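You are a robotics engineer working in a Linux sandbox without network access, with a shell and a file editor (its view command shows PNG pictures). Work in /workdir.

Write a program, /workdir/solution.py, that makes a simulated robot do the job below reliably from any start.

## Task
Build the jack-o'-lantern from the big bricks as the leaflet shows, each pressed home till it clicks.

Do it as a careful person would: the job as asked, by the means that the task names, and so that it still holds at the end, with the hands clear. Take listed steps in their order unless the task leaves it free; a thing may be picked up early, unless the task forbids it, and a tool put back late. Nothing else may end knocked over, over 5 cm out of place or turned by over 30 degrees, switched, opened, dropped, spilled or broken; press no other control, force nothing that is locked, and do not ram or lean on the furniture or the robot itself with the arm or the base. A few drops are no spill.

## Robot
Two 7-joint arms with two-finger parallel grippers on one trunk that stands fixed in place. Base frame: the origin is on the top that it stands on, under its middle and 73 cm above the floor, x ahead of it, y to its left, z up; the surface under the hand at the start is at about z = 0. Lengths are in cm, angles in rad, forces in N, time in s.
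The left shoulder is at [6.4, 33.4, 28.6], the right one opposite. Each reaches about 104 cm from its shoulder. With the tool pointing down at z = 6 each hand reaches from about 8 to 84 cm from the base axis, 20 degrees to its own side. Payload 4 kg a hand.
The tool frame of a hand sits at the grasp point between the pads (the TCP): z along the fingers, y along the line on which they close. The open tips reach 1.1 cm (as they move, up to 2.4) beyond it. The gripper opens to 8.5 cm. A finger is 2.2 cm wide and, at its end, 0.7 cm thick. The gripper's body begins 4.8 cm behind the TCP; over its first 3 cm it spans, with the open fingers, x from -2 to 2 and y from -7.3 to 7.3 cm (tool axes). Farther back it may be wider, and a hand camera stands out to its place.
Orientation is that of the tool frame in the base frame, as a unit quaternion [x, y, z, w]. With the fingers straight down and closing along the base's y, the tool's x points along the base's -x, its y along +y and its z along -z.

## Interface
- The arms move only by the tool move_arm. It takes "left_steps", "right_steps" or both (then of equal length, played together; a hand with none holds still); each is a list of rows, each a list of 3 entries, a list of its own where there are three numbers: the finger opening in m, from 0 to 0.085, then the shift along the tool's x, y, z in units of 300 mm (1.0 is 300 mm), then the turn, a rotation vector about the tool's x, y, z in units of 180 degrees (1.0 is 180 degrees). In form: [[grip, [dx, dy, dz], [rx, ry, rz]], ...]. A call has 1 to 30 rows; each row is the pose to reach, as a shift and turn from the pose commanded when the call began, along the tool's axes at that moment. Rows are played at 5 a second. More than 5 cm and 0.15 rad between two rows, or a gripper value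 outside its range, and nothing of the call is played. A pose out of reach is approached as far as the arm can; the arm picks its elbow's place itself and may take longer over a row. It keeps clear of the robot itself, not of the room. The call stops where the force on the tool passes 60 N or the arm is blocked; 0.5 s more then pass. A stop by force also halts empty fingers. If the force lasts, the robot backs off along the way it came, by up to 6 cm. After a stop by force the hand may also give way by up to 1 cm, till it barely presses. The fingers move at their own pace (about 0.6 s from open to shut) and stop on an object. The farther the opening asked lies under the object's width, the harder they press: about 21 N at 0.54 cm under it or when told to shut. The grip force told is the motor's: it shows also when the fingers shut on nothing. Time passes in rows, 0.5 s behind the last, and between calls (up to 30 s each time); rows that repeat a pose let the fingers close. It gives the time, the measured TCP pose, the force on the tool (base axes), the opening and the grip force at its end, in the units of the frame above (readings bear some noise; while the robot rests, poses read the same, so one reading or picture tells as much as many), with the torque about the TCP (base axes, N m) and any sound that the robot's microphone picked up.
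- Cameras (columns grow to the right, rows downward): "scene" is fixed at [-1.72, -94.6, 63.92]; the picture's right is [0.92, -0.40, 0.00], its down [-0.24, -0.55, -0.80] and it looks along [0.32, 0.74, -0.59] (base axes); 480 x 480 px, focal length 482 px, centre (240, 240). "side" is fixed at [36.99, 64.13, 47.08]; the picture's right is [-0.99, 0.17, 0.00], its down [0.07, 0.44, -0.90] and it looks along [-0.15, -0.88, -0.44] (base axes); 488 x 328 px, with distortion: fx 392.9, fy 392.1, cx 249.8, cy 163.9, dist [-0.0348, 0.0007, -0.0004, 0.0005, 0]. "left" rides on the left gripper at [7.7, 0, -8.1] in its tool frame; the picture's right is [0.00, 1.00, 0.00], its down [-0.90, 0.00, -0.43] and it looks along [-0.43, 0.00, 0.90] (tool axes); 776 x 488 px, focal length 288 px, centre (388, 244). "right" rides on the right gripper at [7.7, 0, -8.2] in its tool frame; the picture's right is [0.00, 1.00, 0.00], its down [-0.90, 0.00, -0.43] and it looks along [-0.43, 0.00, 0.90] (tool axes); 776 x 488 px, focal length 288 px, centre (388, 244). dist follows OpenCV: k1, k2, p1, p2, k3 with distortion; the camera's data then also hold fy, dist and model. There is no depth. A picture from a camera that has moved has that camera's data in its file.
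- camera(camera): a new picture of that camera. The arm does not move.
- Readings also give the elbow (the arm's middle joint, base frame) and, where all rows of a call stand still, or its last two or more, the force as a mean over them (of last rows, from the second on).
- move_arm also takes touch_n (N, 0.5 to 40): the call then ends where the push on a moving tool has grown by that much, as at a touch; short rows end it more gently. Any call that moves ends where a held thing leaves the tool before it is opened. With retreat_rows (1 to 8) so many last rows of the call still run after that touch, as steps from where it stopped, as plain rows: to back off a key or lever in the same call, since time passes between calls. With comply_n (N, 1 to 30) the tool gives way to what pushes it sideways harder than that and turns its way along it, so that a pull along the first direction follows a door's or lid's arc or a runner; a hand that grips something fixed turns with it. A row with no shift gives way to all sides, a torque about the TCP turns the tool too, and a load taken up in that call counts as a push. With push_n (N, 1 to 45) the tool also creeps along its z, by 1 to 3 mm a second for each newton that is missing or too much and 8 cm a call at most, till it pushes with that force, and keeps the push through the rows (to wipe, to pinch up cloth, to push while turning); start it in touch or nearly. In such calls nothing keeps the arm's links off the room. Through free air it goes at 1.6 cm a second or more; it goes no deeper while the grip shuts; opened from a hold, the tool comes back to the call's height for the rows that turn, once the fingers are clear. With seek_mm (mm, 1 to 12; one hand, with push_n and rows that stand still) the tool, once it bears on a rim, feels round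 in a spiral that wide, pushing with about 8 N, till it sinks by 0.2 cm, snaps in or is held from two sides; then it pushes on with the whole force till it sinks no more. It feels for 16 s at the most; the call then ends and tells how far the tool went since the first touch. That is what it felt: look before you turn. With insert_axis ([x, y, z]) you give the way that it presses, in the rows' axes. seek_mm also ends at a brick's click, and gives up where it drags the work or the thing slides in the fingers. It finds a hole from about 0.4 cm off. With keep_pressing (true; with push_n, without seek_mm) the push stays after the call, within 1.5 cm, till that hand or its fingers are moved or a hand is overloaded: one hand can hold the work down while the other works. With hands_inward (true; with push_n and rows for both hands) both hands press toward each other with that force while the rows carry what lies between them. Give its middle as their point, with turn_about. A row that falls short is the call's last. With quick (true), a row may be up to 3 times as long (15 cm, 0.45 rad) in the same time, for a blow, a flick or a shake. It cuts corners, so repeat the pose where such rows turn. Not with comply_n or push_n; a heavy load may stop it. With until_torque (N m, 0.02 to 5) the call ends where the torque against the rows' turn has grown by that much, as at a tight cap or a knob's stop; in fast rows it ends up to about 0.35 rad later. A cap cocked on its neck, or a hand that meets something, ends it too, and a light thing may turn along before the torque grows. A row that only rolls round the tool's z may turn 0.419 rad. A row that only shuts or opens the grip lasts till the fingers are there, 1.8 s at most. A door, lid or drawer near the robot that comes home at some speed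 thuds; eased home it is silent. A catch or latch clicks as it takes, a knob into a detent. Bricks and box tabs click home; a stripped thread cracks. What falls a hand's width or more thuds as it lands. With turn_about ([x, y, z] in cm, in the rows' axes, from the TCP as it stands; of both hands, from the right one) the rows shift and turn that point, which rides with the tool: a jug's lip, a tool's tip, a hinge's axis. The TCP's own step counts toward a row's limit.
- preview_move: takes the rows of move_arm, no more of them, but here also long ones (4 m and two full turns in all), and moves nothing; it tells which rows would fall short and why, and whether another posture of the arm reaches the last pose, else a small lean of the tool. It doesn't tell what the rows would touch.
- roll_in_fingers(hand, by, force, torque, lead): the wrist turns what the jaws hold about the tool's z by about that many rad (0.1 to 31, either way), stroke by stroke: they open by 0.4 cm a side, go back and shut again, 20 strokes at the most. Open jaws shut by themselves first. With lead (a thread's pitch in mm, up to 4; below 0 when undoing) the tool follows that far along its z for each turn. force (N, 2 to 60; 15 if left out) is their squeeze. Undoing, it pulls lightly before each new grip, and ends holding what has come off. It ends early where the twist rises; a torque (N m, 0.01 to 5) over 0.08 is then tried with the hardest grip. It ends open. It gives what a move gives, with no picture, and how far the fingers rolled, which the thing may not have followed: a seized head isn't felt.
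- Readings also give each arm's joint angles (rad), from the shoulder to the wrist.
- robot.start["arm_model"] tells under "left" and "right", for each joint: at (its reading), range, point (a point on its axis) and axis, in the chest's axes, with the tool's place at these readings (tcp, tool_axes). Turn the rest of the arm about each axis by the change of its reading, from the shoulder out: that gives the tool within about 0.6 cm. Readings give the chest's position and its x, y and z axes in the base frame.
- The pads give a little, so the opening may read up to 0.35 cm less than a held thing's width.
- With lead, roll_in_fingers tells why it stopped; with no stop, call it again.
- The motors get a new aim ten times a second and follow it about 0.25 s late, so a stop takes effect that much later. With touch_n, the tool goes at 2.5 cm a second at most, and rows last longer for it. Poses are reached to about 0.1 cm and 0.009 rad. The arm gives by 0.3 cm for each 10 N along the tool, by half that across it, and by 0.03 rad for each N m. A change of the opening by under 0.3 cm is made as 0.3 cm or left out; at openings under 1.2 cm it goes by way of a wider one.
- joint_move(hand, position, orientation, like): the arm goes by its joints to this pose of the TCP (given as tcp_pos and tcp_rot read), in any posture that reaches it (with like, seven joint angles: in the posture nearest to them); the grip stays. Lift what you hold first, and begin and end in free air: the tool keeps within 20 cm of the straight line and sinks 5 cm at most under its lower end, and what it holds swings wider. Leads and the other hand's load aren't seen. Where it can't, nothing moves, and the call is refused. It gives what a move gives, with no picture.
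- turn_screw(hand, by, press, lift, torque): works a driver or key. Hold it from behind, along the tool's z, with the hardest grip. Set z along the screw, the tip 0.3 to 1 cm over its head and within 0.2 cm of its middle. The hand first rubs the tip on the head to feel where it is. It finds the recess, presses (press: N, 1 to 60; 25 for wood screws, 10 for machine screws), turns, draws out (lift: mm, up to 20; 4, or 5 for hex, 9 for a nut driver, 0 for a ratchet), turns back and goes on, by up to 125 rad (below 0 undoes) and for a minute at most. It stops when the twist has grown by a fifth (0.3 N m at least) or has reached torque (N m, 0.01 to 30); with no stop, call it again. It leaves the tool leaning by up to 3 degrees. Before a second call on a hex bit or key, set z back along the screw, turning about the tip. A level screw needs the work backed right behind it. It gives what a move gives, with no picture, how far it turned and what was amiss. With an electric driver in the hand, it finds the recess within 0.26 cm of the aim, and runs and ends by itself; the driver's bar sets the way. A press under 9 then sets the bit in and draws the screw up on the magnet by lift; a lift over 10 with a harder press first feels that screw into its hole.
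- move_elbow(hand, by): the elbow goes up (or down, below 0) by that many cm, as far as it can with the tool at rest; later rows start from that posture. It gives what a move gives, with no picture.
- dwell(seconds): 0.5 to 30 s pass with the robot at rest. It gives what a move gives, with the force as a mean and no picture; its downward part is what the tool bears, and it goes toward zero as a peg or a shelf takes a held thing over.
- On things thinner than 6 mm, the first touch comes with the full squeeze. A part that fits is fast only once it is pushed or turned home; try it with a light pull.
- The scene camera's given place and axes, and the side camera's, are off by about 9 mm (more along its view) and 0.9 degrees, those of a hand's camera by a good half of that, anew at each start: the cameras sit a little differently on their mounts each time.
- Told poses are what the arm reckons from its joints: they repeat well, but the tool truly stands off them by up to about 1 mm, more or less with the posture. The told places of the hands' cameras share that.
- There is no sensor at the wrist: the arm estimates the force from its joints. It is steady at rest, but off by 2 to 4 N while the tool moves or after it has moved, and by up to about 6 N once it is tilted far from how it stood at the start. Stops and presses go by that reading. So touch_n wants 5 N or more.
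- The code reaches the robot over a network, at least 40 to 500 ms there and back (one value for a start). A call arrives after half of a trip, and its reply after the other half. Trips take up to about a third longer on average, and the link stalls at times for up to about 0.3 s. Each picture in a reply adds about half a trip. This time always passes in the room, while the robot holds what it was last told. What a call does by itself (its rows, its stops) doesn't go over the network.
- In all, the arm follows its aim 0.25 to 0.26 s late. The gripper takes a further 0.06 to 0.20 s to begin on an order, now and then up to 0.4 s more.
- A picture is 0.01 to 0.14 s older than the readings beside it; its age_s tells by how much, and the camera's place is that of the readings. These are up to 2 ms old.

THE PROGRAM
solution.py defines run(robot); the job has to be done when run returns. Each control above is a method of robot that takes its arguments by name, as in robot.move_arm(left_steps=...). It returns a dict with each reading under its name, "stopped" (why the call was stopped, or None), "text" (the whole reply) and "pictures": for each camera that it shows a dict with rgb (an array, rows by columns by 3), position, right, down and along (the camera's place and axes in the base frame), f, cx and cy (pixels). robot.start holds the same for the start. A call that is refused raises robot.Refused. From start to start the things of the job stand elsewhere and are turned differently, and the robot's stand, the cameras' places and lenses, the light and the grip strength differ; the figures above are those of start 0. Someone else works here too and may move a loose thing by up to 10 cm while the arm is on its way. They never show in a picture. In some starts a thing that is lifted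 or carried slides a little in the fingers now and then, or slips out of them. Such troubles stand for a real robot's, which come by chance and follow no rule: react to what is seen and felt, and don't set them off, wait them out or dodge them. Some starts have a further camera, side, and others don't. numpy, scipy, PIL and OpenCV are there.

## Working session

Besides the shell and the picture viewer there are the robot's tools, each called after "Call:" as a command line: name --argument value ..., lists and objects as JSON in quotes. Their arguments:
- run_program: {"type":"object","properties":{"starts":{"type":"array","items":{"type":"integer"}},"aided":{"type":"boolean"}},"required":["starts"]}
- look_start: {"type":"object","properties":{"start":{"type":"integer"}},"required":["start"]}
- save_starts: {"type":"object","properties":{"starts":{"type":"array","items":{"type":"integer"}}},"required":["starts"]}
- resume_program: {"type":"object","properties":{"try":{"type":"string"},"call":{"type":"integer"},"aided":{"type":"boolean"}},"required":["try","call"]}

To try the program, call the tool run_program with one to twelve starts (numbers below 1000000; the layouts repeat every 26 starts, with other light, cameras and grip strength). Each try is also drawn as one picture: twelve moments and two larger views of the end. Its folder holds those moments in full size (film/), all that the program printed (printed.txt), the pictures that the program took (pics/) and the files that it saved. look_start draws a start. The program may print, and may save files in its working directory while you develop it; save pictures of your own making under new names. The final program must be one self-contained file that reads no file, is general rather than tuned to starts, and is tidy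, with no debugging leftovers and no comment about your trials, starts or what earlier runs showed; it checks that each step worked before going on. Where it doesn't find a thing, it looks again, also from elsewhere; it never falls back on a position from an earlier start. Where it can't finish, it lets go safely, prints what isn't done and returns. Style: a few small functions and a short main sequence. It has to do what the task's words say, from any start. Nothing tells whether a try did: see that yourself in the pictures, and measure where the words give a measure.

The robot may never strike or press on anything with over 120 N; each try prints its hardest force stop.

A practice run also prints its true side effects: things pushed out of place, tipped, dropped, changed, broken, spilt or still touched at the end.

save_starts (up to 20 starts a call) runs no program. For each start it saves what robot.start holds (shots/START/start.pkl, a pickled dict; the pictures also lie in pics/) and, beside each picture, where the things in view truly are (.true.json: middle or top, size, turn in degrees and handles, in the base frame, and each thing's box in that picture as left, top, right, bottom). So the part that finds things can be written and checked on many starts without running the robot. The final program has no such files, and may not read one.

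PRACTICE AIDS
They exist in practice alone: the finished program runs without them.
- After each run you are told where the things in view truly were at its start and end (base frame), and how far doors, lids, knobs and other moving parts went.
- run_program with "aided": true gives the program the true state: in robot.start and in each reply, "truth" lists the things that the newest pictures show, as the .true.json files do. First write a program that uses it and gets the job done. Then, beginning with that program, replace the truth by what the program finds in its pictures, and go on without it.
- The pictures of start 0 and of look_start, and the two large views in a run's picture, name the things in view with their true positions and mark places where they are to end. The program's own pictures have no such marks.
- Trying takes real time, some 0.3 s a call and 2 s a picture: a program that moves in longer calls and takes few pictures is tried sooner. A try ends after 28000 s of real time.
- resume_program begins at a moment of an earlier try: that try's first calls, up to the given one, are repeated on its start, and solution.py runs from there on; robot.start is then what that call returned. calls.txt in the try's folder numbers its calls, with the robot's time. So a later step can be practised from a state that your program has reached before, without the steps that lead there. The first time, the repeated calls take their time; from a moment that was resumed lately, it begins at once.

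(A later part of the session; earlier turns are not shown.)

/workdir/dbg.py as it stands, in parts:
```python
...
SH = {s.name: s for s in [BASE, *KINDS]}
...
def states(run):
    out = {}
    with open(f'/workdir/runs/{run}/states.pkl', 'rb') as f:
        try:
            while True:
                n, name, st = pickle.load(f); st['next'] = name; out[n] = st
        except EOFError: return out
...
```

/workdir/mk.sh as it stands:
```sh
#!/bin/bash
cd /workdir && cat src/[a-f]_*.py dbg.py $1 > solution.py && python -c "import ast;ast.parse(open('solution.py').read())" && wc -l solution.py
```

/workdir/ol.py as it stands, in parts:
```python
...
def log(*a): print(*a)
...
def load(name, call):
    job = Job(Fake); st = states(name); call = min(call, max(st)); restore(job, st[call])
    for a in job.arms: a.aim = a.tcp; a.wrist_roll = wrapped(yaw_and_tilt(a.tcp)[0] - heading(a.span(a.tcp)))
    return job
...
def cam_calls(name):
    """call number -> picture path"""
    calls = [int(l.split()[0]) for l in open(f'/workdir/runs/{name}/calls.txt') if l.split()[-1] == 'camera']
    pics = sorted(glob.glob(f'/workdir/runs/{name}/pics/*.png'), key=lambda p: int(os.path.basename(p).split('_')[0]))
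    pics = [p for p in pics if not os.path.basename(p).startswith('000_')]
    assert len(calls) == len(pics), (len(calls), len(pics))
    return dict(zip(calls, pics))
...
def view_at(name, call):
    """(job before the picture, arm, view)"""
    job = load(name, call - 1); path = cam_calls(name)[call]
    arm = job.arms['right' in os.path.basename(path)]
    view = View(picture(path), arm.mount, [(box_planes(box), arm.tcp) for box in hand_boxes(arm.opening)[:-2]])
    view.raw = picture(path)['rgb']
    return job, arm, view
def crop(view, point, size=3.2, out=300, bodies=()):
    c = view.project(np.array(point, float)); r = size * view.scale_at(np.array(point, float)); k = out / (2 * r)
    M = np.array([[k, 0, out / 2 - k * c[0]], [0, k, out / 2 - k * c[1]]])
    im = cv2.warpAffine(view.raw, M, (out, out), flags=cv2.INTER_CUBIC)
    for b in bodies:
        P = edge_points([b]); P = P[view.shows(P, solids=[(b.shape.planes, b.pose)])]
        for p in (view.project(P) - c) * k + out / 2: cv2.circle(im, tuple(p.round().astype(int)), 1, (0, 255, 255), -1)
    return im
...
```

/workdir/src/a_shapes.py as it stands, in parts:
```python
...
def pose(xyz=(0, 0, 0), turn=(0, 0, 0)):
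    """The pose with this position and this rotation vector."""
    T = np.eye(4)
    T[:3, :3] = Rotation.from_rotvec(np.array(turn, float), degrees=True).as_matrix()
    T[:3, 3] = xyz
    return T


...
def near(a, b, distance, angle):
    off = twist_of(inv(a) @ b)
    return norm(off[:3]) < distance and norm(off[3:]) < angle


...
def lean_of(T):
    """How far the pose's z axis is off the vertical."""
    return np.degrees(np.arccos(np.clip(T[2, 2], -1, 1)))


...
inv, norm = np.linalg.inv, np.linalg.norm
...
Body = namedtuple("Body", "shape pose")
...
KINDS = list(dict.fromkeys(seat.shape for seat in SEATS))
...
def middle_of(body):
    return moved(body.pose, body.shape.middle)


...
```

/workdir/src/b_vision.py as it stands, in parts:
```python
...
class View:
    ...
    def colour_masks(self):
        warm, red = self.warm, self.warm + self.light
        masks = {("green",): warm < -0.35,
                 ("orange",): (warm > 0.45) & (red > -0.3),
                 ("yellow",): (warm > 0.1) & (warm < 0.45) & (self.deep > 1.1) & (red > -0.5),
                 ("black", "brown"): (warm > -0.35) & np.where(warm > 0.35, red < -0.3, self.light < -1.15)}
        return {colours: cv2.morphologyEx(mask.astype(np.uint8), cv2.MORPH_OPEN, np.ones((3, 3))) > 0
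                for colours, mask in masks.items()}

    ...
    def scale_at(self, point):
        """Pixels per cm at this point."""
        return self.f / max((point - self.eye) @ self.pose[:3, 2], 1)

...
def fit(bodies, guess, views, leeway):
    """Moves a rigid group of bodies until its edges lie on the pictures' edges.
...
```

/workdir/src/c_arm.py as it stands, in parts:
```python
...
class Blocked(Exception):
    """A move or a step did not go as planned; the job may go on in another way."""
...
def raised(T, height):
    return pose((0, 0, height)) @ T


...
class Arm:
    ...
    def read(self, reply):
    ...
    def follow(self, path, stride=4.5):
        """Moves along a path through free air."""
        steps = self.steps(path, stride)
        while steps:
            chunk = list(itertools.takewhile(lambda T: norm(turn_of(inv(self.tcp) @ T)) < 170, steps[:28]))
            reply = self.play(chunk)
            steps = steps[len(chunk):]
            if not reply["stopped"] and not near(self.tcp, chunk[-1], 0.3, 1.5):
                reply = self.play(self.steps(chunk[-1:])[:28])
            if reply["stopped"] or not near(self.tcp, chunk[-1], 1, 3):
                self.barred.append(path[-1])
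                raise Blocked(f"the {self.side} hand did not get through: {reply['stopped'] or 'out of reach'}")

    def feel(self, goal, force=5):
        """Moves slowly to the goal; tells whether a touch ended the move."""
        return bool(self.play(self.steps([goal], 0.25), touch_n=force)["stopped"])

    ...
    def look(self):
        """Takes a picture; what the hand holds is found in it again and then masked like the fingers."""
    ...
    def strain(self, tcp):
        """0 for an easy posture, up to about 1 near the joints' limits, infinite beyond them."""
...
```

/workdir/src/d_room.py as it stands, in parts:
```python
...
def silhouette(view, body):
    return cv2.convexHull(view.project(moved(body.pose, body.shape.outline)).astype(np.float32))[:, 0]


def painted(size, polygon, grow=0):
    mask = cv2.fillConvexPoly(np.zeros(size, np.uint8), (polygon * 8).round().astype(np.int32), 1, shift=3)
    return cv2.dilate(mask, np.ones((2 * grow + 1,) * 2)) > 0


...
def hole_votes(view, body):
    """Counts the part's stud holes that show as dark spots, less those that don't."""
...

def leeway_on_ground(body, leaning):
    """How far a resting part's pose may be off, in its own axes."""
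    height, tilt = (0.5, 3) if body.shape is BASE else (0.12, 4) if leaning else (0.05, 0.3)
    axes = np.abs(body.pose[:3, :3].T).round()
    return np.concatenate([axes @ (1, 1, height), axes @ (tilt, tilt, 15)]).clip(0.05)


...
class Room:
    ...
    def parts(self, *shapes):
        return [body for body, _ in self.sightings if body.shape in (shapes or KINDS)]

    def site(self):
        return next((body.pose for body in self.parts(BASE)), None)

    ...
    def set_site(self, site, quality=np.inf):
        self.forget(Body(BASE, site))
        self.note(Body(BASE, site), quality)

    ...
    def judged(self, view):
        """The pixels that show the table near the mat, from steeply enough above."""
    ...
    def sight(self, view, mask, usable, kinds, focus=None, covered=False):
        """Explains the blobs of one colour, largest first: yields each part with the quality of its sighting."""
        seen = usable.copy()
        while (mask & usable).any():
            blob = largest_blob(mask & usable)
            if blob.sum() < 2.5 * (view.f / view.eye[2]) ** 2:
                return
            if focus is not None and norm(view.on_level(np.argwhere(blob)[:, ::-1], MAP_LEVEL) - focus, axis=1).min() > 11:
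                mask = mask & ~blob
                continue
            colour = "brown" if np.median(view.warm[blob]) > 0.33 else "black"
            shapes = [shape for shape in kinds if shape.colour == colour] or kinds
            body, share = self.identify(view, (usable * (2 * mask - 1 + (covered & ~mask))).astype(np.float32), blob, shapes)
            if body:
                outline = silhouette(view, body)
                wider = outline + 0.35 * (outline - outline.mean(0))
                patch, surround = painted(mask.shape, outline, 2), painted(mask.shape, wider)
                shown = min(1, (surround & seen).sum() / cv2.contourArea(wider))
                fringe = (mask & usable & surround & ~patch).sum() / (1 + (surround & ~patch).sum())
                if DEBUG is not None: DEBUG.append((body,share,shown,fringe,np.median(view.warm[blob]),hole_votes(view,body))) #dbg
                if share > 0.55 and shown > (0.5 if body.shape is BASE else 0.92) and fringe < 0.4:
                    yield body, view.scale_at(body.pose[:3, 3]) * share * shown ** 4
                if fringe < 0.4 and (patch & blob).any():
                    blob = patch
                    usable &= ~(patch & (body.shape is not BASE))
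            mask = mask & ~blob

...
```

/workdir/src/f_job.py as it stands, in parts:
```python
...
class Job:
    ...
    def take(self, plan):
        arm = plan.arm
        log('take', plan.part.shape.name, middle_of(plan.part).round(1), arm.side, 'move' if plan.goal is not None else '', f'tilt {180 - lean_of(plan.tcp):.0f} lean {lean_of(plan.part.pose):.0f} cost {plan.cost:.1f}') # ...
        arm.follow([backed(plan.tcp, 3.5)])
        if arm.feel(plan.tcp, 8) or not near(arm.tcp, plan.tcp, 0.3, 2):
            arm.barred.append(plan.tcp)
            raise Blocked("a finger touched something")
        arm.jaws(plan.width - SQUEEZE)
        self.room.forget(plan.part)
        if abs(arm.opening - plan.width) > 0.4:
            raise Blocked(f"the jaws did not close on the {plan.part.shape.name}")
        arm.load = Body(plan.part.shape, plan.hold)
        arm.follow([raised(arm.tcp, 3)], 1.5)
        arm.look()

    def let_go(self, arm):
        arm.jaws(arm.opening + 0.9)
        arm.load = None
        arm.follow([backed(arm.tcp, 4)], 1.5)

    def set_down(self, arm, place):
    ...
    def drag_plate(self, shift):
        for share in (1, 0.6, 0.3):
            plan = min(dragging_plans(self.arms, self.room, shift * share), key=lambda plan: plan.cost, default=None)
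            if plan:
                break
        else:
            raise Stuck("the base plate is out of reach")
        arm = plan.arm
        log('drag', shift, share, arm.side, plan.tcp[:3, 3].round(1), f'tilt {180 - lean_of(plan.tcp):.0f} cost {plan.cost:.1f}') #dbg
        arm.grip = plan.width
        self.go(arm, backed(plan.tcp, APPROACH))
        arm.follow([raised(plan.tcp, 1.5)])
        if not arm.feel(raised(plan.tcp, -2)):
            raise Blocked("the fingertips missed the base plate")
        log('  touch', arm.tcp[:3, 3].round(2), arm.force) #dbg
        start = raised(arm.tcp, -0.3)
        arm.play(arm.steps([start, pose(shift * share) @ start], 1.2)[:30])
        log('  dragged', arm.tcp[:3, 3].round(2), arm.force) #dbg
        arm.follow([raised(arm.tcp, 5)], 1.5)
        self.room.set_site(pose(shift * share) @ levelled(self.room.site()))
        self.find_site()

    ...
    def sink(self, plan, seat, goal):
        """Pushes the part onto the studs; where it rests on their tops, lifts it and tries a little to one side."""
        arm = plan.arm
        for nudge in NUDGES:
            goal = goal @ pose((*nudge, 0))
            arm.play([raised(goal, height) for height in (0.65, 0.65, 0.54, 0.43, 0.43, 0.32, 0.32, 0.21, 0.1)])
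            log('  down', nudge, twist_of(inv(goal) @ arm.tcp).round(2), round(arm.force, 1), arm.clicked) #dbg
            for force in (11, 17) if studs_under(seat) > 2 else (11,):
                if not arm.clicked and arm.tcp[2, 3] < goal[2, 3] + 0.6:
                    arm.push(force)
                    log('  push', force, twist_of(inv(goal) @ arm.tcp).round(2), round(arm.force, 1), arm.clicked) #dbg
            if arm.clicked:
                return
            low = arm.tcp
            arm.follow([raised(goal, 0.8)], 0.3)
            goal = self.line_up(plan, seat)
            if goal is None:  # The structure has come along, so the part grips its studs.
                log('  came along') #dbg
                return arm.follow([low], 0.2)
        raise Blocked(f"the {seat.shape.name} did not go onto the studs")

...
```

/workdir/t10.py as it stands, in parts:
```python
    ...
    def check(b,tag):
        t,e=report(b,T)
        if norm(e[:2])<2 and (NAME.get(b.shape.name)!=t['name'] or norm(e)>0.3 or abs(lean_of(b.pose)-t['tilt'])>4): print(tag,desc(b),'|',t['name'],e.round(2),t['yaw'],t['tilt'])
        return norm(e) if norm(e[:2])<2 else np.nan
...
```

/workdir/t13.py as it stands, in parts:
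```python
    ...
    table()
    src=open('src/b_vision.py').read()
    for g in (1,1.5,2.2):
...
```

View /workdir/tmp/a.png

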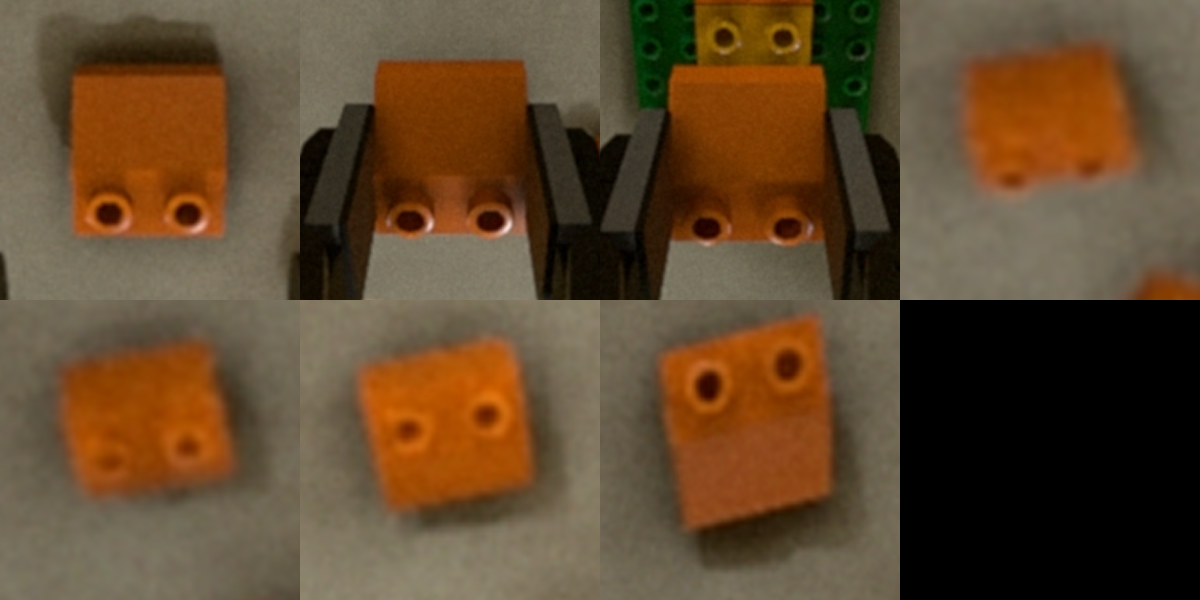

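```bash
cd /workdir; sed -i 's/cv2.warpAffine(view.raw, M/cv2.warpAffine(getattr(view, "raw", view.rgb.astype(np.uint8)), M/' ol.py
export OMP_NUM_THREADS=1 OPENBLAS_NUM_THREADS=1
(python t21.py 025_start0 026_start112 029_start107 > tmp/o1.txt 2>&1 &  python t21.py 029_start117 029_start118 029_start124 > tmp/o2.txt 2>&1; wait); cat tmp/o1.txt tmp/o2.txt; python -c "
from PIL import Image; import numpy as np
Image.fromarray(np.vstack([np.array(Image.open(f'/workdir/tmp/bad_{n}.png')) for n in ('025_start0','029_start117')])).save('/workdir/tmp/b.png')"
```

```text
025_start0 12 orange slope [30.3  4.8  1.9] lean 0 q 5.3 | truth orange 2x1 1.0
025_start0 21 orange slope [ 21.6 -17.2   1.9] lean 0 q 5.2 | truth orange 2x3 0.8
025_start0 23 orange 2x2 [ 21.6 -17.2   1.9] lean 0 q 6.2 | truth orange 2x3 0.9
025_start0 29 orange 2x2 [ 21.6 -17.    1.9] lean 0 q 11.1 | truth orange 2x3 0.8
029_start107 10 orange 2x2 [34.5 16.4  1.9] lean 0 q 3.9 | truth orange 2x4 1.2
029_start107 14 black 2x2 [ 36.3 -11.6   1.9] lean 0 q 4.0 | truth black 2x4 1.3
{'ok': 363, 'bad': 6, 'extra': 0} 136.92427945137024
029_start117 15 orange 2x1 [11.2 13.1  1.2] lean 71 q 4.7 | truth orange 2x1 0.6
029_start117 40 orange 2x2 [14.1 25.4  1.9] lean 0 q 7.6 | truth orange 2x3 0.8
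029_start118 10 orange 2x1 [28.8 44.1  1.9] lean 0 q 6.2 | truth black 2x2 12.5
029_start118 16 orange 2x1 [20.8 -8.9  1.9] lean 0 q 6.5 | truth orange 2x2 0.9
029_start118 29 orange slope [20.3 -9.6  1.9] lean 0 q 7.4 | truth orange 2x2 0.0
029_start118 54 orange 2x1 [ 21.  -10.    1.9] lean 0 q 7.4 | truth orange 2x2 0.8
029_start124 26 orange slope [31.9 12.   1.9] lean 0 q 3.2 | truth orange 2x3 0.9
029_start124 28 black 2x2 [42.8 14.3  1.9] lean 0 q 4.9 | truth black 2x4 1.7
{'ok': 332, 'bad': 8, 'extra': 0} 138.30980372428894
```

View /workdir/tmp/b.png

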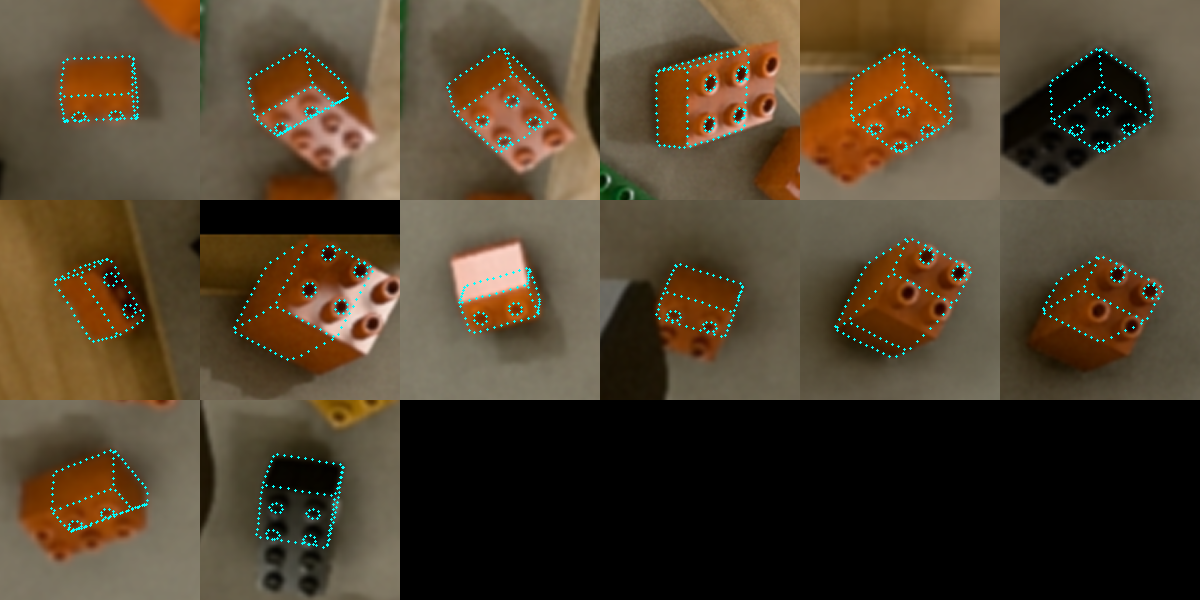

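```bash
cd /workdir; cat > t22.py <<'E'
from t21 import *
for name in ['025_start0','026_start112','029_start107','029_start117','029_start118','029_start124']:
    C = cam_calls(name); S = states(name); acc = {}
    for call in C:
        st = S[call-1]
        if not st['room'] or call < 56 or any(a[2] for a in st['arms']): continue
        job, arm, view = view_at(name, call)
        ok = job.room.judged(view)
        for b in job.room.parts():
            if view.scale_at(middle_of(b)) < 11 or lean_of(b.pose) > 3: continue
            o = silhouette(view, b); o = o.mean(0) + 0.8 * (o - o.mean(0)); m = painted(ok.shape, o) & ok
            if m.sum() > 300: acc.setdefault(b.shape.colour, []).append(np.column_stack([view.warm[m], view.deep[m], (view.warm + view.light)[m]]))
    print(name)
    for c in ('orange','brown','yellow'):
        if c in acc:
            A = np.vstack(acc[c]); D = A[A[:,2] < -0.3] if c == 'orange' else A
            print('  ', c, len(acc[c]), f'dark {np.mean(A[:,2] < -0.3):.2f}', 'warm', np.percentile(D[:,0],[5,50,95]).round(2), 'deep', np.percentile(D[:,1],[5,50,95,99]).round(2), 'red', np.percentile(D[:,2],[5,50,95]).round(2))
E
python t22.py
```

```text
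025_start0
   orange 33 dark 0.06 warm [0.73 1.17 1.52] deep [0.65 1.28 1.9  2.13] red [-0.94 -0.61 -0.33]
   brown 10 dark 1.00 warm [0.39 0.49 0.55] deep [0.64 1.46 1.85 1.98] red [-0.93 -0.48 -0.42]
   yellow 3 dark 0.10 warm [0.27 0.33 0.43] deep [1.39 2.3  2.71 2.82] red [-0.5  -0.1   0.16]
026_start112
   orange 39 dark 0.05 warm [0.87 1.22 1.7 ] deep [0.3  1.08 1.61 1.9 ] red [-1.06 -0.63 -0.33]
   brown 5 dark 0.94 warm [0.24 0.5  0.63] deep [0.1  1.27 1.7  1.79] red [-1.24 -0.55 -0.28]
   yellow 6 dark 0.09 warm [0.25 0.32 0.5 ] deep [0.88 2.39 2.79 2.86] red [-0.62  0.03  0.27]
029_start107
   orange 52 dark 0.06 warm [0.94 1.18 1.47] deep [0.72 1.17 1.56 1.72] red [-0.91 -0.6  -0.34]
   brown 8 dark 1.00 warm [0.43 0.49 0.59] deep [0.74 1.42 1.63 1.72] red [-1.11 -0.64 -0.57]
   yellow 5 dark 0.07 warm [0.27 0.32 0.37] deep [1.02 2.5  2.75 2.83] red [-0.34 -0.1   0.16]
029_start117
   orange 37 dark 0.06 warm [0.12 1.19 1.65] deep [0.21 1.04 1.59 1.9 ] red [-1.04 -0.62 -0.33]
   brown 11 dark 0.99 warm [0.37 0.49 0.67] deep [0.4  1.36 1.69 1.79] red [-1.4  -0.68 -0.4 ]
   yellow 3 dark 0.11 warm [0.26 0.32 0.63] deep [1.29 2.38 2.78 2.85] red [-0.86  0.08  0.29]
029_start118
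   orange 71 dark 0.06 warm [0.69 1.14 1.61] deep [0.31 1.34 1.99 2.18] red [-1.07 -0.58 -0.32]
   brown 19 dark 1.00 warm [0.38 0.49 0.62] deep [0.45 1.47 1.79 1.88] red [-1.24 -0.64 -0.41]
   yellow 4 dark 0.13 warm [0.28 0.33 0.51] deep [1.48 2.56 2.84 2.92] red [-0.9  -0.11  0.15]
029_start124
   orange 47 dark 0.05 warm [0.91 1.19 1.62] deep [0.51 1.26 1.76 1.93] red [-1.01 -0.62 -0.33]
   brown 19 dark 0.96 warm [0.25 0.51 0.68] deep [0.02 1.33 1.79 1.9 ] red [-1.59 -0.84 -0.41]
   yellow 4 dark 0.09 warm [0.24 0.31 0.53] deep [0.71 2.43 2.89 2.98] red [-0.76  0.06  0.28]
```

```bash
cd /workdir; python - <<'E'
p='src/b_vision.py'; s=open(p).read()
s=s.replace('''        masks = {("green",): warm < -0.35,
                 ("orange",): (warm > 0.45) & (red > -0.3),''','''        glare = (warm > 0.12) & (warm > self.deep + 0.08) & (red > 0.15)
        masks = {("green",): warm < -0.35,
                 ("orange",): (warm > 0.8) | (warm > 0.45) & (red > -0.3) | glare,''')
s=s.replace('''("black", "brown"): (warm > -0.35) & np.where''','''("black", "brown"): (warm > -0.35) & (warm < 0.8) & np.where''')
open(p,'w').write(s)
p='src/d_room.py'; s=open(p).read()
s=s.replace('''                fringe = (mask & usable & surround & ~patch).sum()''','''                fringe = (whole & surround & ~patch).sum()''')
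s=s.replace('''        seen = usable.copy()
''','''        seen, whole = usable.copy(), mask
''')
s=s.replace('''                    yield body, view.scale_at(body.pose[:3, 3]) * share * shown ** 4
                if fringe < 0.4 and (patch & blob).any():
                    blob = patch
''','''                    yield body, view.scale_at(body.pose[:3, 3]) * share * shown ** 4 * (1 - 2 * fringe)
                if fringe < 0.4 and (patch & blob).any():
                    blob, whole = patch, whole & ~patch
''')
s=s.replace('''def leeway_on_ground(''','''def likeliest(body, view):
    """The part itself, or else a look-alike of its colour whose edges and stud holes match the picture better."""
    def match(shape, at):
        result = fit([Body(shape, np.eye(4))], at, [view], (0.1, 0.1, 0.1, 1, 1, 1))
        return result.found - result.missing + 4 * hole_votes(view, Body(shape, result.pose)) + 8 * near(at, body.pose, 0.01, 1)

    rivals = [body]
    for shape in (shape for shape in KINDS if shape.colour == body.shape.colour):
        for quarter in range(4 // shape.turns):
            spare = (shape.half[::-1] if quarter % 2 else shape.half) - body.shape.half
            rivals += [Body(shape, body.pose @ pose((end * spare[0], 0, 0), (0, 0, 90 * quarter)))
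                       for end in (-1, 1) if abs(spare[1]) < 0.1]
    return max(rivals, key=lambda rival: match(*rival))


def leeway_on_ground(''')
open(p,'w').write(s)
E
./mk.sh
cat > t23.py <<'E'
from t21 import *
def score(view, shape, at):
    r = fit([Body(shape, np.eye(4))], at, [view], (0.1, 0.1, 0.1, 1, 1, 1))
    return r.found - r.missing + 4 * hole_votes(view, Body(shape, r.pose))
for name in sys.argv[1:]:
    C = cam_calls(name); S = states(name); out = []
    takes = [int(l.split(']')[0][1:]) for l in open(f'/workdir/runs/{name}/log.txt') if ' take ' in l and ' move ' not in l]
    for t in takes:
        if t + 5 not in C: continue
        job, arm, view = view_at(name, t + 5)
        if not arm.load: continue
        load_ = S[t + 5]['arms'][arm.side == 'right'][2]
        body = Body(SH[load_[0]], arm.tcp @ load_[1])
        sc = []
        for shape in (shape for shape in KINDS if shape.colour == body.shape.colour):
            for quarter in range(4 // shape.turns):
                spare = (shape.half[::-1] if quarter % 2 else shape.half) - body.shape.half
                if abs(spare[1]) < 0.1 and not (shape is body.shape and quarter == 0):
                    sc += [(score(view, shape, body.pose @ pose((end * spare[0], 0, 0), (0, 0, 90 * quarter))), shape.name) for end in (-1, 1)]
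        if sc: out.append(f'{body.shape.name[:2]}{body.shape.name[-1]}:{score(view, *body):.0f}/{max(sc)[0]:.0f}{max(sc)[1][-1]}')
    print(name, ' '.join(out))
E
export OMP_NUM_THREADS=1 OPENBLAS_NUM_THREADS=1
python t23.py 025_start0 026_start112 029_start107 029_start117 029_start118 029_start124
(python t21.py 025_start0 026_start112 029_start107 > tmp/o1.txt 2>&1 &  python t21.py 029_start117 029_start118 029_start124 > tmp/o2.txt 2>&1; wait); cat tmp/o1.txt tmp/o2.txt
```

```text
1464 solution.py
025_start0 or3:120/782 or3:129/822 bl4:85/442 or2:92/551 or2:90/601 or3:112/842 or3:128/922 or2:84/561 bl2:48/-204 bl2:30/-304 or1:58/46e or1:50/38e or4:149/1063 ore:80/561 ore:88/561 br2:84/-16e bre:32/-562
026_start112 or3:116/802 or3:123/894 bl4:71/492 or2:94/571 or2:86/591 or3:120/842 or3:134/842 or2:92/541 bl2:33/-334 bl2:50/-144 or1:53/29e
029_start107 or3:121/994 or3:118/804 or3:109/642 bl4:90/542 or2:81/543 or2:92/581 or2:96/783 or3:113/792 or3:127/842 or2:90/581 or2:87/501 bl2:52/-84 bl2:54/14 or1:58/38e or1:60/42e or4:169/1143 ore:77/511 ore:64/301 br2:86/-10e bre:28/-572
029_start117 or3:109/762 or3:121/832 bl4:92/572 or2:81/561 or2:94/441 or3:102/662 or3:110/742 or2:82/521 bl2:40/-244 bl2:48/-104 or1:53/31e or1:69/42e or4:163/1183 ore:89/591 ore:53/351 br2:78/-26e bre:31/-512
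029_start118 or3:116/782 or3:114/762 bl4:96/482 or2:86/481 or2:92/561 or3:126/864 or3:127/892 or3:124/822 or2:84/541 bl2:57/-104 bl2:52/-124 or1:58/28e or1:46/33e or4:149/1093 ore:69/281 ore:82/361 br2:80/-16e bre:43/-522
029_start124 or3:112/782 or3:116/1084 bl4:72/302 or2:92/561 or2:92/561 or3:108/742 or3:99/724 or2:4/30e bl2:32/-224 bl2:33/-314 or1:55/47e or1:42/21e or4:152/1153 ore:72/561 ore:62/181
025_start0 12 orange slope [30.3  4.8  1.9] lean 0 q 5.3 | truth orange 2x1 1.0
029_start107 10 orange 2x2 [34.5 16.4  1.9] lean 0 q 3.0 | truth orange 2x4 1.2
029_start107 14 black 2x2 [ 36.3 -11.6   1.9] lean 0 q 3.0 | truth black 2x4 1.3
{'ok': 366, 'bad': 3, 'extra': 0} 138.68750500679016
029_start117 15 orange 2x1 [11.2 13.1  1.2] lean 71 q 4.8 | truth orange 2x1 0.7
029_start118 16 orange slope [20.5 -9.6  1.9] lean 0 q 5.5 | truth orange 2x2 0.2
029_start118 54 orange 2x1 [ 21.  -10.    1.9] lean 0 q 5.5 | truth orange 2x2 0.8
029_start124 26 orange slope [31.9 12.   1.9] lean 0 q 1.8 | truth orange 2x3 0.9
029_start124 28 black 2x2 [42.8 14.3  1.9] lean 0 q 4.7 | truth black 2x4 1.7
{'ok': 337, 'bad': 5, 'extra': 0} 140.66121125221252
```

```bash
cd /workdir
python - <<'E'
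p='src/f_job.py'; s=open(p).read()
s=s.replace('''        arm.follow([raised(arm.tcp, 3)], 1.5)
        arm.look()
''','''        arm.follow([raised(arm.tcp, 3)], 1.5)
        view = arm.look()
        if plan.goal is None:
            shape, at = likeliest(Body(plan.part.shape, arm.tcp @ arm.load.pose), view)
            arm.load = Body(shape, inv(arm.tcp) @ at)
            if shape is not plan.part.shape or not near(plan.hold, arm.load.pose, 0.5, 6):
                raise Blocked(f"the hand does not hold a {plan.part.shape.name} as planned")
''')
s=s.replace('''        if not arm.feel(raised(plan.tcp, -2)):
            raise Blocked("the fingertips missed the base plate")
        log('  touch', arm.tcp[:3, 3].round(2), arm.force) #dbg
''','''        if not arm.feel(raised(plan.tcp, -1)) or arm.tcp[2, 3] < plan.tcp[2, 3] - 0.45:
            self.room.set_site(self.room.site(), 0)
            raise Blocked("the fingertips missed the base plate")
        log('  touch', arm.tcp[:3, 3].round(2), arm.force) #dbg
''')
s=s.replace('''                if not arm.clicked and arm.tcp[2, 3] < goal[2, 3] + 0.6:''','''                if not arm.clicked and abs(arm.tcp[2, 3] - goal[2, 3]) < 0.6:''')
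s=s.replace('''            low = arm.tcp
            arm.follow([raised(goal, 0.8)], 0.3)
''','''            low = arm.tcp
            if low[2, 3] < goal[2, 3] - 0.6:
                self.room.set_site(self.room.site(), 0)
                raise Blocked(f"the {seat.shape.name} met no studs")
            arm.follow([raised(goal, 0.8)], 0.3)
''')
open(p,'w').write(s)
p='src/c_arm.py'; s=open(p).read()
s=s.replace('''                self.barred.append(path[-1])
''','''                log('  short', ' | '.join(l for l in reply['text'].split('\\n') if 'short' in l or 'joint angles' in l and self.side in l or 'stopped' in l)[:400], 'aim', chunk[-1][:3, 3].round(1), 'strain', [round(self.strain(T), 1) for T in chunk[::4] + chunk[-1:]], 'tilt', round(180 - lean_of(chunk[-1]))) #dbg
                self.barred.append(path[-1])
''')
open(p,'w').write(s)
E
sed -i 's/TROUBLE\\|STOPPED\\|HEARD\\|drag\\|touch \\| move \\|\\] site\\|search/TROUBLE\\|HEARD\\|\\] drag\\|short\\|search/' sm.sh; cat sm.sh; grep -c likeliest src/f_job.py; ./mk.sh
```

```text
#!/bin/bash
# short view of logs: only the unusual lines
for d in $(ls -d /workdir/runs/$1*); do echo == $(basename $d) built $(grep -c BUILT $d/log.txt) calls $(wc -l < $d/calls.txt) retries $(grep 'down (' $d/log.txt | grep -vc 'down (0, 0)');
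grep 'TROUBLE\|HEARD\|\] drag\|short\|search' $d/log.txt | cut -c1-${2:-130}; done
1
1474 solution.py
```

Call:
run_program --starts '[131,132,134,135,136,137]'

```text
start 131: the program ran to its end; ended at 913 s after 534 calls; force stops 0; side effects: none; picture: runs/030_start131/film.png
truly, at the start (base frame, cm): green base plate middle [31.0, -23.6, 1.4], turned -89.0 degrees; orange two-by-three brick middle [28.6, -46.8, 2.1], turned -117.0 degrees; orange two-by-three brick middle [34.0, -60.2, 2.1], turned -163.0 degrees; orange two-by-two brick middle [19.9, -51.5, 2.1], turned -179.0 degrees; black two-by-four brick middle [42.2, -23.6, 2.1], turned 131.0 degrees; orange two-by-two brick middle [46.0, -40.1, 2.1], turned 163.0 degrees; orange two-by-three brick middle [30.1, -6.0, 2.1], turned 29.0 degrees; yellow two-by-two brick middle [40.2, -16.6, 2.1], turned -114.0 degrees; orange two-by-three brick middle [47.4, -53.2, 2.1], turned 102.0 degrees; orange one-by-two brick middle [32.9, 5.9, 2.1], turned 103.0 degrees; black two-by-two brick middle [21.1, -17.9, 2.1], turned -6.0 degrees; orange two-by-two brick middle [25.4, -63.6, 2.1], turned 91.0 degrees; black two-by-two brick middle [42.0, 3.9, 2.1], turned -92.0 degrees; orange one-by-two brick middle [27.0, 1.8, 2.1], turned -9.0 degrees; orange two-by-two sloped brick middle [21.2, 5.4, 2.1], turned 143.0 degrees; orange two-by-four brick middle [19.3, -5.5, 2.1], turned 123.0 degrees
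truly, at the end (base frame, cm): green base plate middle [31.3, -24.2, 1.4], turned -88.0 degrees; orange two-by-three brick middle [31.4, -28.2, 6.6], turned -88.0 degrees; orange two-by-three brick middle [31.1, -20.2, 6.6], turned -88.0 degrees; orange two-by-two brick middle [31.3, -24.2, 8.5], turned -178.0 degrees; black two-by-four brick middle [31.3, -24.2, 4.6], turned 92.0 degrees; orange two-by-two brick middle [31.1, -19.4, 4.6], turned 2.0 degrees; orange two-by-three brick middle [31.2, -21.8, 2.7], turned -88.0 degrees; yellow two-by-two brick middle [31.3, -24.2, 6.6], turned -178.0 degrees; orange two-by-three brick middle [31.3, -26.6, 2.7], turned 92.0 degrees; orange one-by-two brick middle [31.5, -29.8, 8.5], turned -178.0 degrees; black two-by-two brick middle [31.4, -27.4, 8.5], turned -88.0 degrees; orange two-by-two brick middle [31.4, -29.0, 4.6], turned -178.0 degrees; black two-by-two brick middle [31.2, -21.0, 8.5], turned -178.0 degrees; orange one-by-two brick middle [31.1, -18.6, 8.5], turned 2.0 degrees; orange two-by-two sloped brick middle [31.1, -19.4, 10.4], turned 92.0 degrees; orange two-by-four brick middle [31.3, -24.2, 10.4], turned 92.0 degrees
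Done: all parts are in place and have clicked home.

start 132: the program ran to its end; ended at 1673 s after 744 calls; force stops 0; side effects: none; picture: runs/030_start132/film.png
truly, at the start (base frame, cm): green base plate middle [24.8, 3.7, 1.4], turned -152.0 degrees; orange two-by-three brick middle [42.8, -29.2, 2.1], turned 119.0 degrees; orange two-by-three brick middle [34.0, -22.7, 2.1], turned 138.0 degrees; orange two-by-two brick middle [33.0, -32.1, 2.1], turned 82.0 degrees; black two-by-four brick middle [40.9, 24.5, 2.1], turned -3.0 degrees; orange two-by-two brick middle [46.7, -7.5, 2.1], turned -132.0 degrees; orange two-by-three brick middle [39.7, 50.4, 2.1], turned -25.0 degrees; yellow two-by-two brick middle [37.5, 18.2, 2.1], turned -25.0 degrees; orange two-by-three brick middle [24.5, -17.6, 2.1], turned -164.0 degrees; orange one-by-two brick middle [18.2, 22.2, 2.1], turned 3.0 degrees; black two-by-two brick middle [28.2, 37.9, 2.1], turned -133.0 degrees; orange two-by-two brick middle [22.7, -31.6, 2.1], turned -62.0 degrees; black two-by-two brick middle [19.6, 16.2, 2.1], turned 53.0 degrees; orange one-by-two brick middle [30.2, 48.9, 2.1], turned -170.0 degrees; orange two-by-two sloped brick middle [40.5, 43.6, 2.1], turned 170.0 degrees; orange two-by-four brick middle [23.5, 48.1, 2.1], turned -12.0 degrees
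truly, at the end (base frame, cm): green base plate middle [28.9, 3.8, 1.4], turned -153.0 degrees; orange two-by-three brick middle [32.5, 5.6, 6.6], turned -153.0 degrees; orange two-by-three brick middle [26.8, 2.8, 2.7], turned 27.0 degrees; orange two-by-two brick middle [29.0, 3.8, 8.5], turned -153.0 degrees; black two-by-four brick middle [28.9, 3.8, 4.6], turned -153.0 degrees; orange two-by-two brick middle [33.2, 6.0, 4.6], turned -153.0 degrees; orange two-by-three brick middle [25.4, 2.0, 6.6], turned -153.0 degrees; yellow two-by-two brick middle [28.9, 3.8, 6.6], turned -63.0 degrees; orange two-by-three brick middle [31.1, 4.9, 2.7], turned 27.0 degrees; orange one-by-two brick middle [34.0, 6.3, 8.5], turned -63.0 degrees; black two-by-two brick middle [26.1, 2.4, 8.5], turned -153.0 degrees; orange two-by-two brick middle [24.7, 1.7, 4.6], turned -153.0 degrees; black two-by-two brick middle [31.8, 5.3, 8.5], turned 27.0 degrees; orange one-by-two brick middle [24.0, 1.3, 8.5], turned -63.0 degrees; orange two-by-two sloped brick middle [33.2, 6.0, 10.4], turned 27.0 degrees; orange two-by-four brick middle [29.0, 3.8, 10.4], turned -153.0 degrees
Not done, as the green 2x3 plate is no longer where it was. Still to be built: green 2x3 plate, brown 2x2, brown tile.

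start 134: the program ran to its end; ended at 1065 s after 562 calls; force stops 0; side effects: none; picture: runs/030_start134/film.png
truly, at the start (base frame, cm): green base plate middle [22.7, 10.8, 1.4], turned -4.0 degrees; orange two-by-three brick middle [40.5, -20.5, 2.1], turned -79.0 degrees; orange two-by-three brick middle [18.2, -8.4, 2.1], turned -16.0 degrees; orange two-by-two brick middle [24.5, -23.6, 2.1], turned 24.0 degrees; black two-by-four brick middle [39.8, 20.4, 2.1], turned 121.0 degrees; orange two-by-two brick middle [42.3, 7.7, 2.1], turned 92.0 degrees; orange two-by-three brick middle [19.0, 40.6, 2.1], turned 154.0 degrees; yellow two-by-two brick middle [48.8, 16.7, 2.1], turned -177.0 degrees; orange two-by-three brick middle [34.5, -21.3, 2.1], turned -171.0 degrees; orange one-by-two brick middle [20.7, 32.5, 2.1], turned -135.0 degrees; black two-by-two brick middle [16.8, 22.5, 1.7], turned -3.0 degrees; orange two-by-two brick middle [32.2, -4.6, 2.1], turned 159.0 degrees; black two-by-two brick middle [44.9, 50.3, 2.1], turned -172.0 degrees; orange one-by-two brick middle [27.6, 62.1, 2.1], turned -69.0 degrees; orange two-by-two sloped brick middle [25.2, 38.3, 2.1], turned 81.0 degrees; orange two-by-four brick middle [33.5, 45.3, 2.1], turned -73.0 degrees
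truly, at the end (base frame, cm): green base plate middle [28.8, 10.5, 1.4], turned -5.0 degrees; orange two-by-three brick middle [24.9, 10.8, 6.6], turned -5.0 degrees; orange two-by-three brick middle [26.5, 10.7, 2.7], turned 175.0 degrees; orange two-by-two brick middle [28.9, 10.5, 8.5], turned -4.0 degrees; black two-by-four brick middle [28.9, 10.5, 4.6], turned 175.0 degrees; orange two-by-two brick middle [24.1, 10.9, 4.6], turned -95.0 degrees; orange two-by-three brick middle [32.8, 10.2, 6.6], turned 176.0 degrees; yellow two-by-two brick middle [28.9, 10.5, 6.6], turned -4.0 degrees; orange two-by-three brick middle [31.2, 10.3, 2.7], turned -5.0 degrees; orange one-by-two brick middle [34.4, 10.1, 8.5], turned -94.0 degrees; black two-by-two brick middle [32.1, 10.2, 8.5], turned 176.0 degrees; orange two-by-two brick middle [33.6, 10.1, 4.6], turned -94.0 degrees; black two-by-two brick middle [25.7, 10.7, 8.5], turned 175.0 degrees; orange one-by-two brick middle [23.3, 10.9, 8.5], turned -95.0 degrees; orange two-by-two sloped brick middle [33.7, 10.1, 10.4], turned -5.0 degrees; orange two-by-four brick middle [28.9, 10.5, 10.4], turned 176.0 degrees
Done: all parts are in place and have clicked home.

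start 135: the program ran to its end; ended at 1026 s after 582 calls; force stops 0; side effects: none; picture: runs/030_start135/film.png
truly, at the start (base frame, cm): green base plate middle [29.0, -26.3, 1.4], turned -177.0 degrees; orange two-by-three brick middle [23.8, -63.5, 2.1], turned 7.0 degrees; orange two-by-three brick middle [16.3, -52.7, 1.8], turned -152.0 degrees; orange two-by-two brick middle [39.8, -65.9, 2.1], turned -74.0 degrees; black two-by-four brick middle [45.6, -26.5, 2.1], turned 140.0 degrees; orange two-by-two brick middle [36.6, -34.7, 2.1], turned -97.0 degrees; orange two-by-three brick middle [32.8, 5.3, 2.1], turned -37.0 degrees; yellow two-by-two brick middle [44.6, -33.3, 2.1], turned 15.0 degrees; orange two-by-three brick middle [45.4, -57.1, 2.1], turned -11.0 degrees; orange one-by-two brick middle [31.9, -16.1, 2.1], turned 30.0 degrees; black two-by-two brick middle [22.5, 1.2, 2.1], turned -154.0 degrees; orange two-by-two brick middle [24.0, -49.4, 2.1], turned -49.0 degrees; black two-by-two brick middle [16.3, 14.0, 1.7], turned 90.0 degrees; orange one-by-two brick middle [41.6, 8.2, 2.1], turned -84.0 degrees; orange two-by-two sloped brick middle [16.2, -18.9, 1.7], turned 138.0 degrees; orange two-by-four brick middle [31.7, 14.8, 2.1], turned 25.0 degrees
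truly, at the end (base frame, cm): green base plate middle [29.0, -26.4, 1.4], turned -180.0 degrees; orange two-by-three brick middle [33.0, -26.4, 6.6], turned 0.0 degrees; orange two-by-three brick middle [25.0, -26.4, 6.6], turned 1.0 degrees; orange two-by-two brick middle [33.8, -26.4, 4.6], turned 0.0 degrees; black two-by-four brick middle [29.0, -26.4, 4.6], turned -179.0 degrees; orange two-by-two brick middle [24.2, -26.4, 4.6], turned 91.0 degrees; orange two-by-three brick middle [26.6, -26.4, 2.7], turned 0.0 degrees; yellow two-by-two brick middle [29.0, -26.4, 6.6], turned -180.0 degrees; orange two-by-three brick middle [31.4, -26.4, 2.7], turned 0.0 degrees; orange one-by-two brick middle [34.6, -26.4, 8.5], turned 91.0 degrees; black two-by-two brick middle [25.8, -26.4, 8.5], turned 0.0 degrees; orange two-by-two brick middle [29.0, -26.4, 8.5], turned 0.0 degrees; black two-by-two brick middle [32.2, -26.4, 8.5], turned 91.0 degrees; orange one-by-two brick middle [23.4, -26.5, 8.5], turned -89.0 degrees; orange two-by-two sloped brick middle [33.8, -26.4, 10.4], turned 1.0 degrees; orange two-by-four brick middle [29.0, -26.4, 10.4], turned -179.0 degrees
Done: all parts are in place and have clicked home.

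start 136: the program ran to its end; ended at 1172 s after 598 calls; force stops 0; side effects: none; picture: runs/030_start136/film.png
truly, at the start (base frame, cm): green base plate middle [24.5, 4.8, 1.4], turned -159.0 degrees; orange two-by-three brick middle [35.4, -9.5, 2.1], turned 88.0 degrees; orange two-by-three brick middle [26.4, -27.8, 2.1], turned -10.0 degrees; orange two-by-two brick middle [18.1, -26.8, 2.1], turned 116.0 degrees; black two-by-four brick middle [40.5, 26.9, 2.1], turned 33.0 degrees; orange two-by-two brick middle [46.9, -4.8, 2.1], turned -91.0 degrees; orange two-by-three brick middle [20.1, 47.9, 2.1], turned -58.0 degrees; yellow two-by-two brick middle [43.7, 5.3, 2.1], turned -50.0 degrees; orange two-by-three brick middle [16.6, -17.1, 1.7], turned 112.0 degrees; orange one-by-two brick middle [16.7, 16.2, 1.7], turned 159.0 degrees; black two-by-two brick middle [36.9, 18.4, 2.1], turned -57.0 degrees; orange two-by-two brick middle [33.4, -19.9, 2.1], turned -63.0 degrees; black two-by-two brick middle [43.9, 36.9, 2.1], turned -74.0 degrees; orange one-by-two brick middle [34.9, 33.0, 2.1], turned 96.0 degrees; orange two-by-two sloped brick middle [23.3, 38.7, 2.1], turned 114.0 degrees; orange two-by-four brick middle [38.4, 51.6, 2.1], turned 106.0 degrees
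truly, at the end (base frame, cm): green base plate middle [29.0, 4.9, 1.4], turned -159.0 degrees; orange two-by-three brick middle [26.7, 4.0, 2.7], turned 21.0 degrees; orange two-by-three brick middle [31.2, 5.8, 2.7], turned -159.0 degrees; orange two-by-two brick middle [24.5, 3.2, 4.6], turned 111.0 degrees; black two-by-four brick middle [29.0, 4.9, 4.6], turned 21.0 degrees; orange two-by-two brick middle [29.0, 4.9, 8.5], turned -159.0 degrees; orange two-by-three brick middle [25.2, 3.5, 6.6], turned 21.0 degrees; yellow two-by-two brick middle [29.0, 4.9, 6.6], turned -69.0 degrees; orange two-by-three brick middle [32.7, 6.3, 6.6], turned 21.0 degrees; orange one-by-two brick middle [23.7, 2.9, 8.5], turned -69.0 degrees; black two-by-two brick middle [32.0, 6.0, 8.5], turned -69.0 degrees; orange two-by-two brick middle [33.4, 6.6, 4.6], turned 111.0 degrees; black two-by-two brick middle [26.0, 3.7, 8.5], turned -69.0 degrees; orange one-by-two brick middle [36.2, 13.5, 2.1], turned -61.0 degrees; orange two-by-two sloped brick middle [24.5, 3.2, 10.4], turned -159.0 degrees; orange two-by-four brick middle [29.0, 4.9, 10.4], turned 21.0 degrees
Done: all parts are in place and have clicked home.

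start 137: the program ran to its end; ended at 1038 s after 509 calls; force stops 0; side effects: none; picture: runs/030_start137/film.png
truly, at the start (base frame, cm): green base plate middle [24.9, -2.7, 1.4], turned 92.0 degrees; orange two-by-three brick middle [42.3, -33.7, 2.1], turned 41.0 degrees; orange two-by-three brick middle [36.1, -29.1, 2.1], turned -82.0 degrees; orange two-by-two brick middle [29.9, -29.0, 2.1], turned -13.0 degrees; black two-by-four brick middle [44.8, 11.0, 2.1], turned 56.0 degrees; orange two-by-two brick middle [38.6, -16.4, 2.1], turned -9.0 degrees; orange two-by-three brick middle [49.2, 27.2, 2.1], turned -56.0 degrees; yellow two-by-two brick middle [43.8, -9.3, 2.1], turned -27.0 degrees; orange two-by-three brick middle [24.1, -41.3, 2.1], turned -172.0 degrees; orange one-by-two brick middle [38.2, 40.9, 2.1], turned -123.0 degrees; black two-by-two brick middle [33.8, 1.7, 2.1], turned 45.0 degrees; orange two-by-two brick middle [34.5, -4.5, 2.1], turned 127.0 degrees; black two-by-two brick middle [26.7, 34.6, 2.1], turned -100.0 degrees; orange one-by-two brick middle [38.1, 25.9, 2.1], turned 23.0 degrees; orange two-by-two sloped brick middle [34.1, 7.9, 2.1], turned -16.0 degrees; orange two-by-four brick middle [18.2, 14.5, 2.1], turned 143.0 degrees
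truly, at the end (base frame, cm): green base plate middle [25.2, -2.8, 1.4], turned 92.0 degrees; orange two-by-three brick middle [25.1, -0.4, 2.7], turned 92.0 degrees; orange two-by-three brick middle [25.0, 1.2, 6.6], turned -88.0 degrees; orange two-by-two brick middle [25.2, -2.8, 8.5], turned -88.0 degrees; black two-by-four brick middle [25.2, -2.8, 4.6], turned 92.0 degrees; orange two-by-two brick middle [25.0, 2.0, 4.6], turned 2.0 degrees; orange two-by-three brick middle [25.3, -5.2, 2.7], turned 92.0 degrees; yellow two-by-two brick middle [25.2, -2.8, 6.6], turned 2.0 degrees; orange two-by-three brick middle [25.3, -6.8, 6.6], turned -88.0 degrees; orange one-by-two brick middle [25.4, -8.4, 8.5], turned -178.0 degrees; black two-by-two brick middle [25.1, 0.4, 8.5], turned 92.0 degrees; orange two-by-two brick middle [25.4, -7.6, 4.6], turned 2.0 degrees; black two-by-two brick middle [25.3, -6.0, 8.5], turned 2.0 degrees; orange one-by-two brick middle [25.0, 2.8, 8.5], turned 2.0 degrees; orange two-by-two sloped brick middle [25.0, 2.0, 10.4], turned 92.0 degrees; orange two-by-four brick middle [25.2, -2.8, 10.4], turned -88.0 degrees
Done: all parts are in place and have clicked home.
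```

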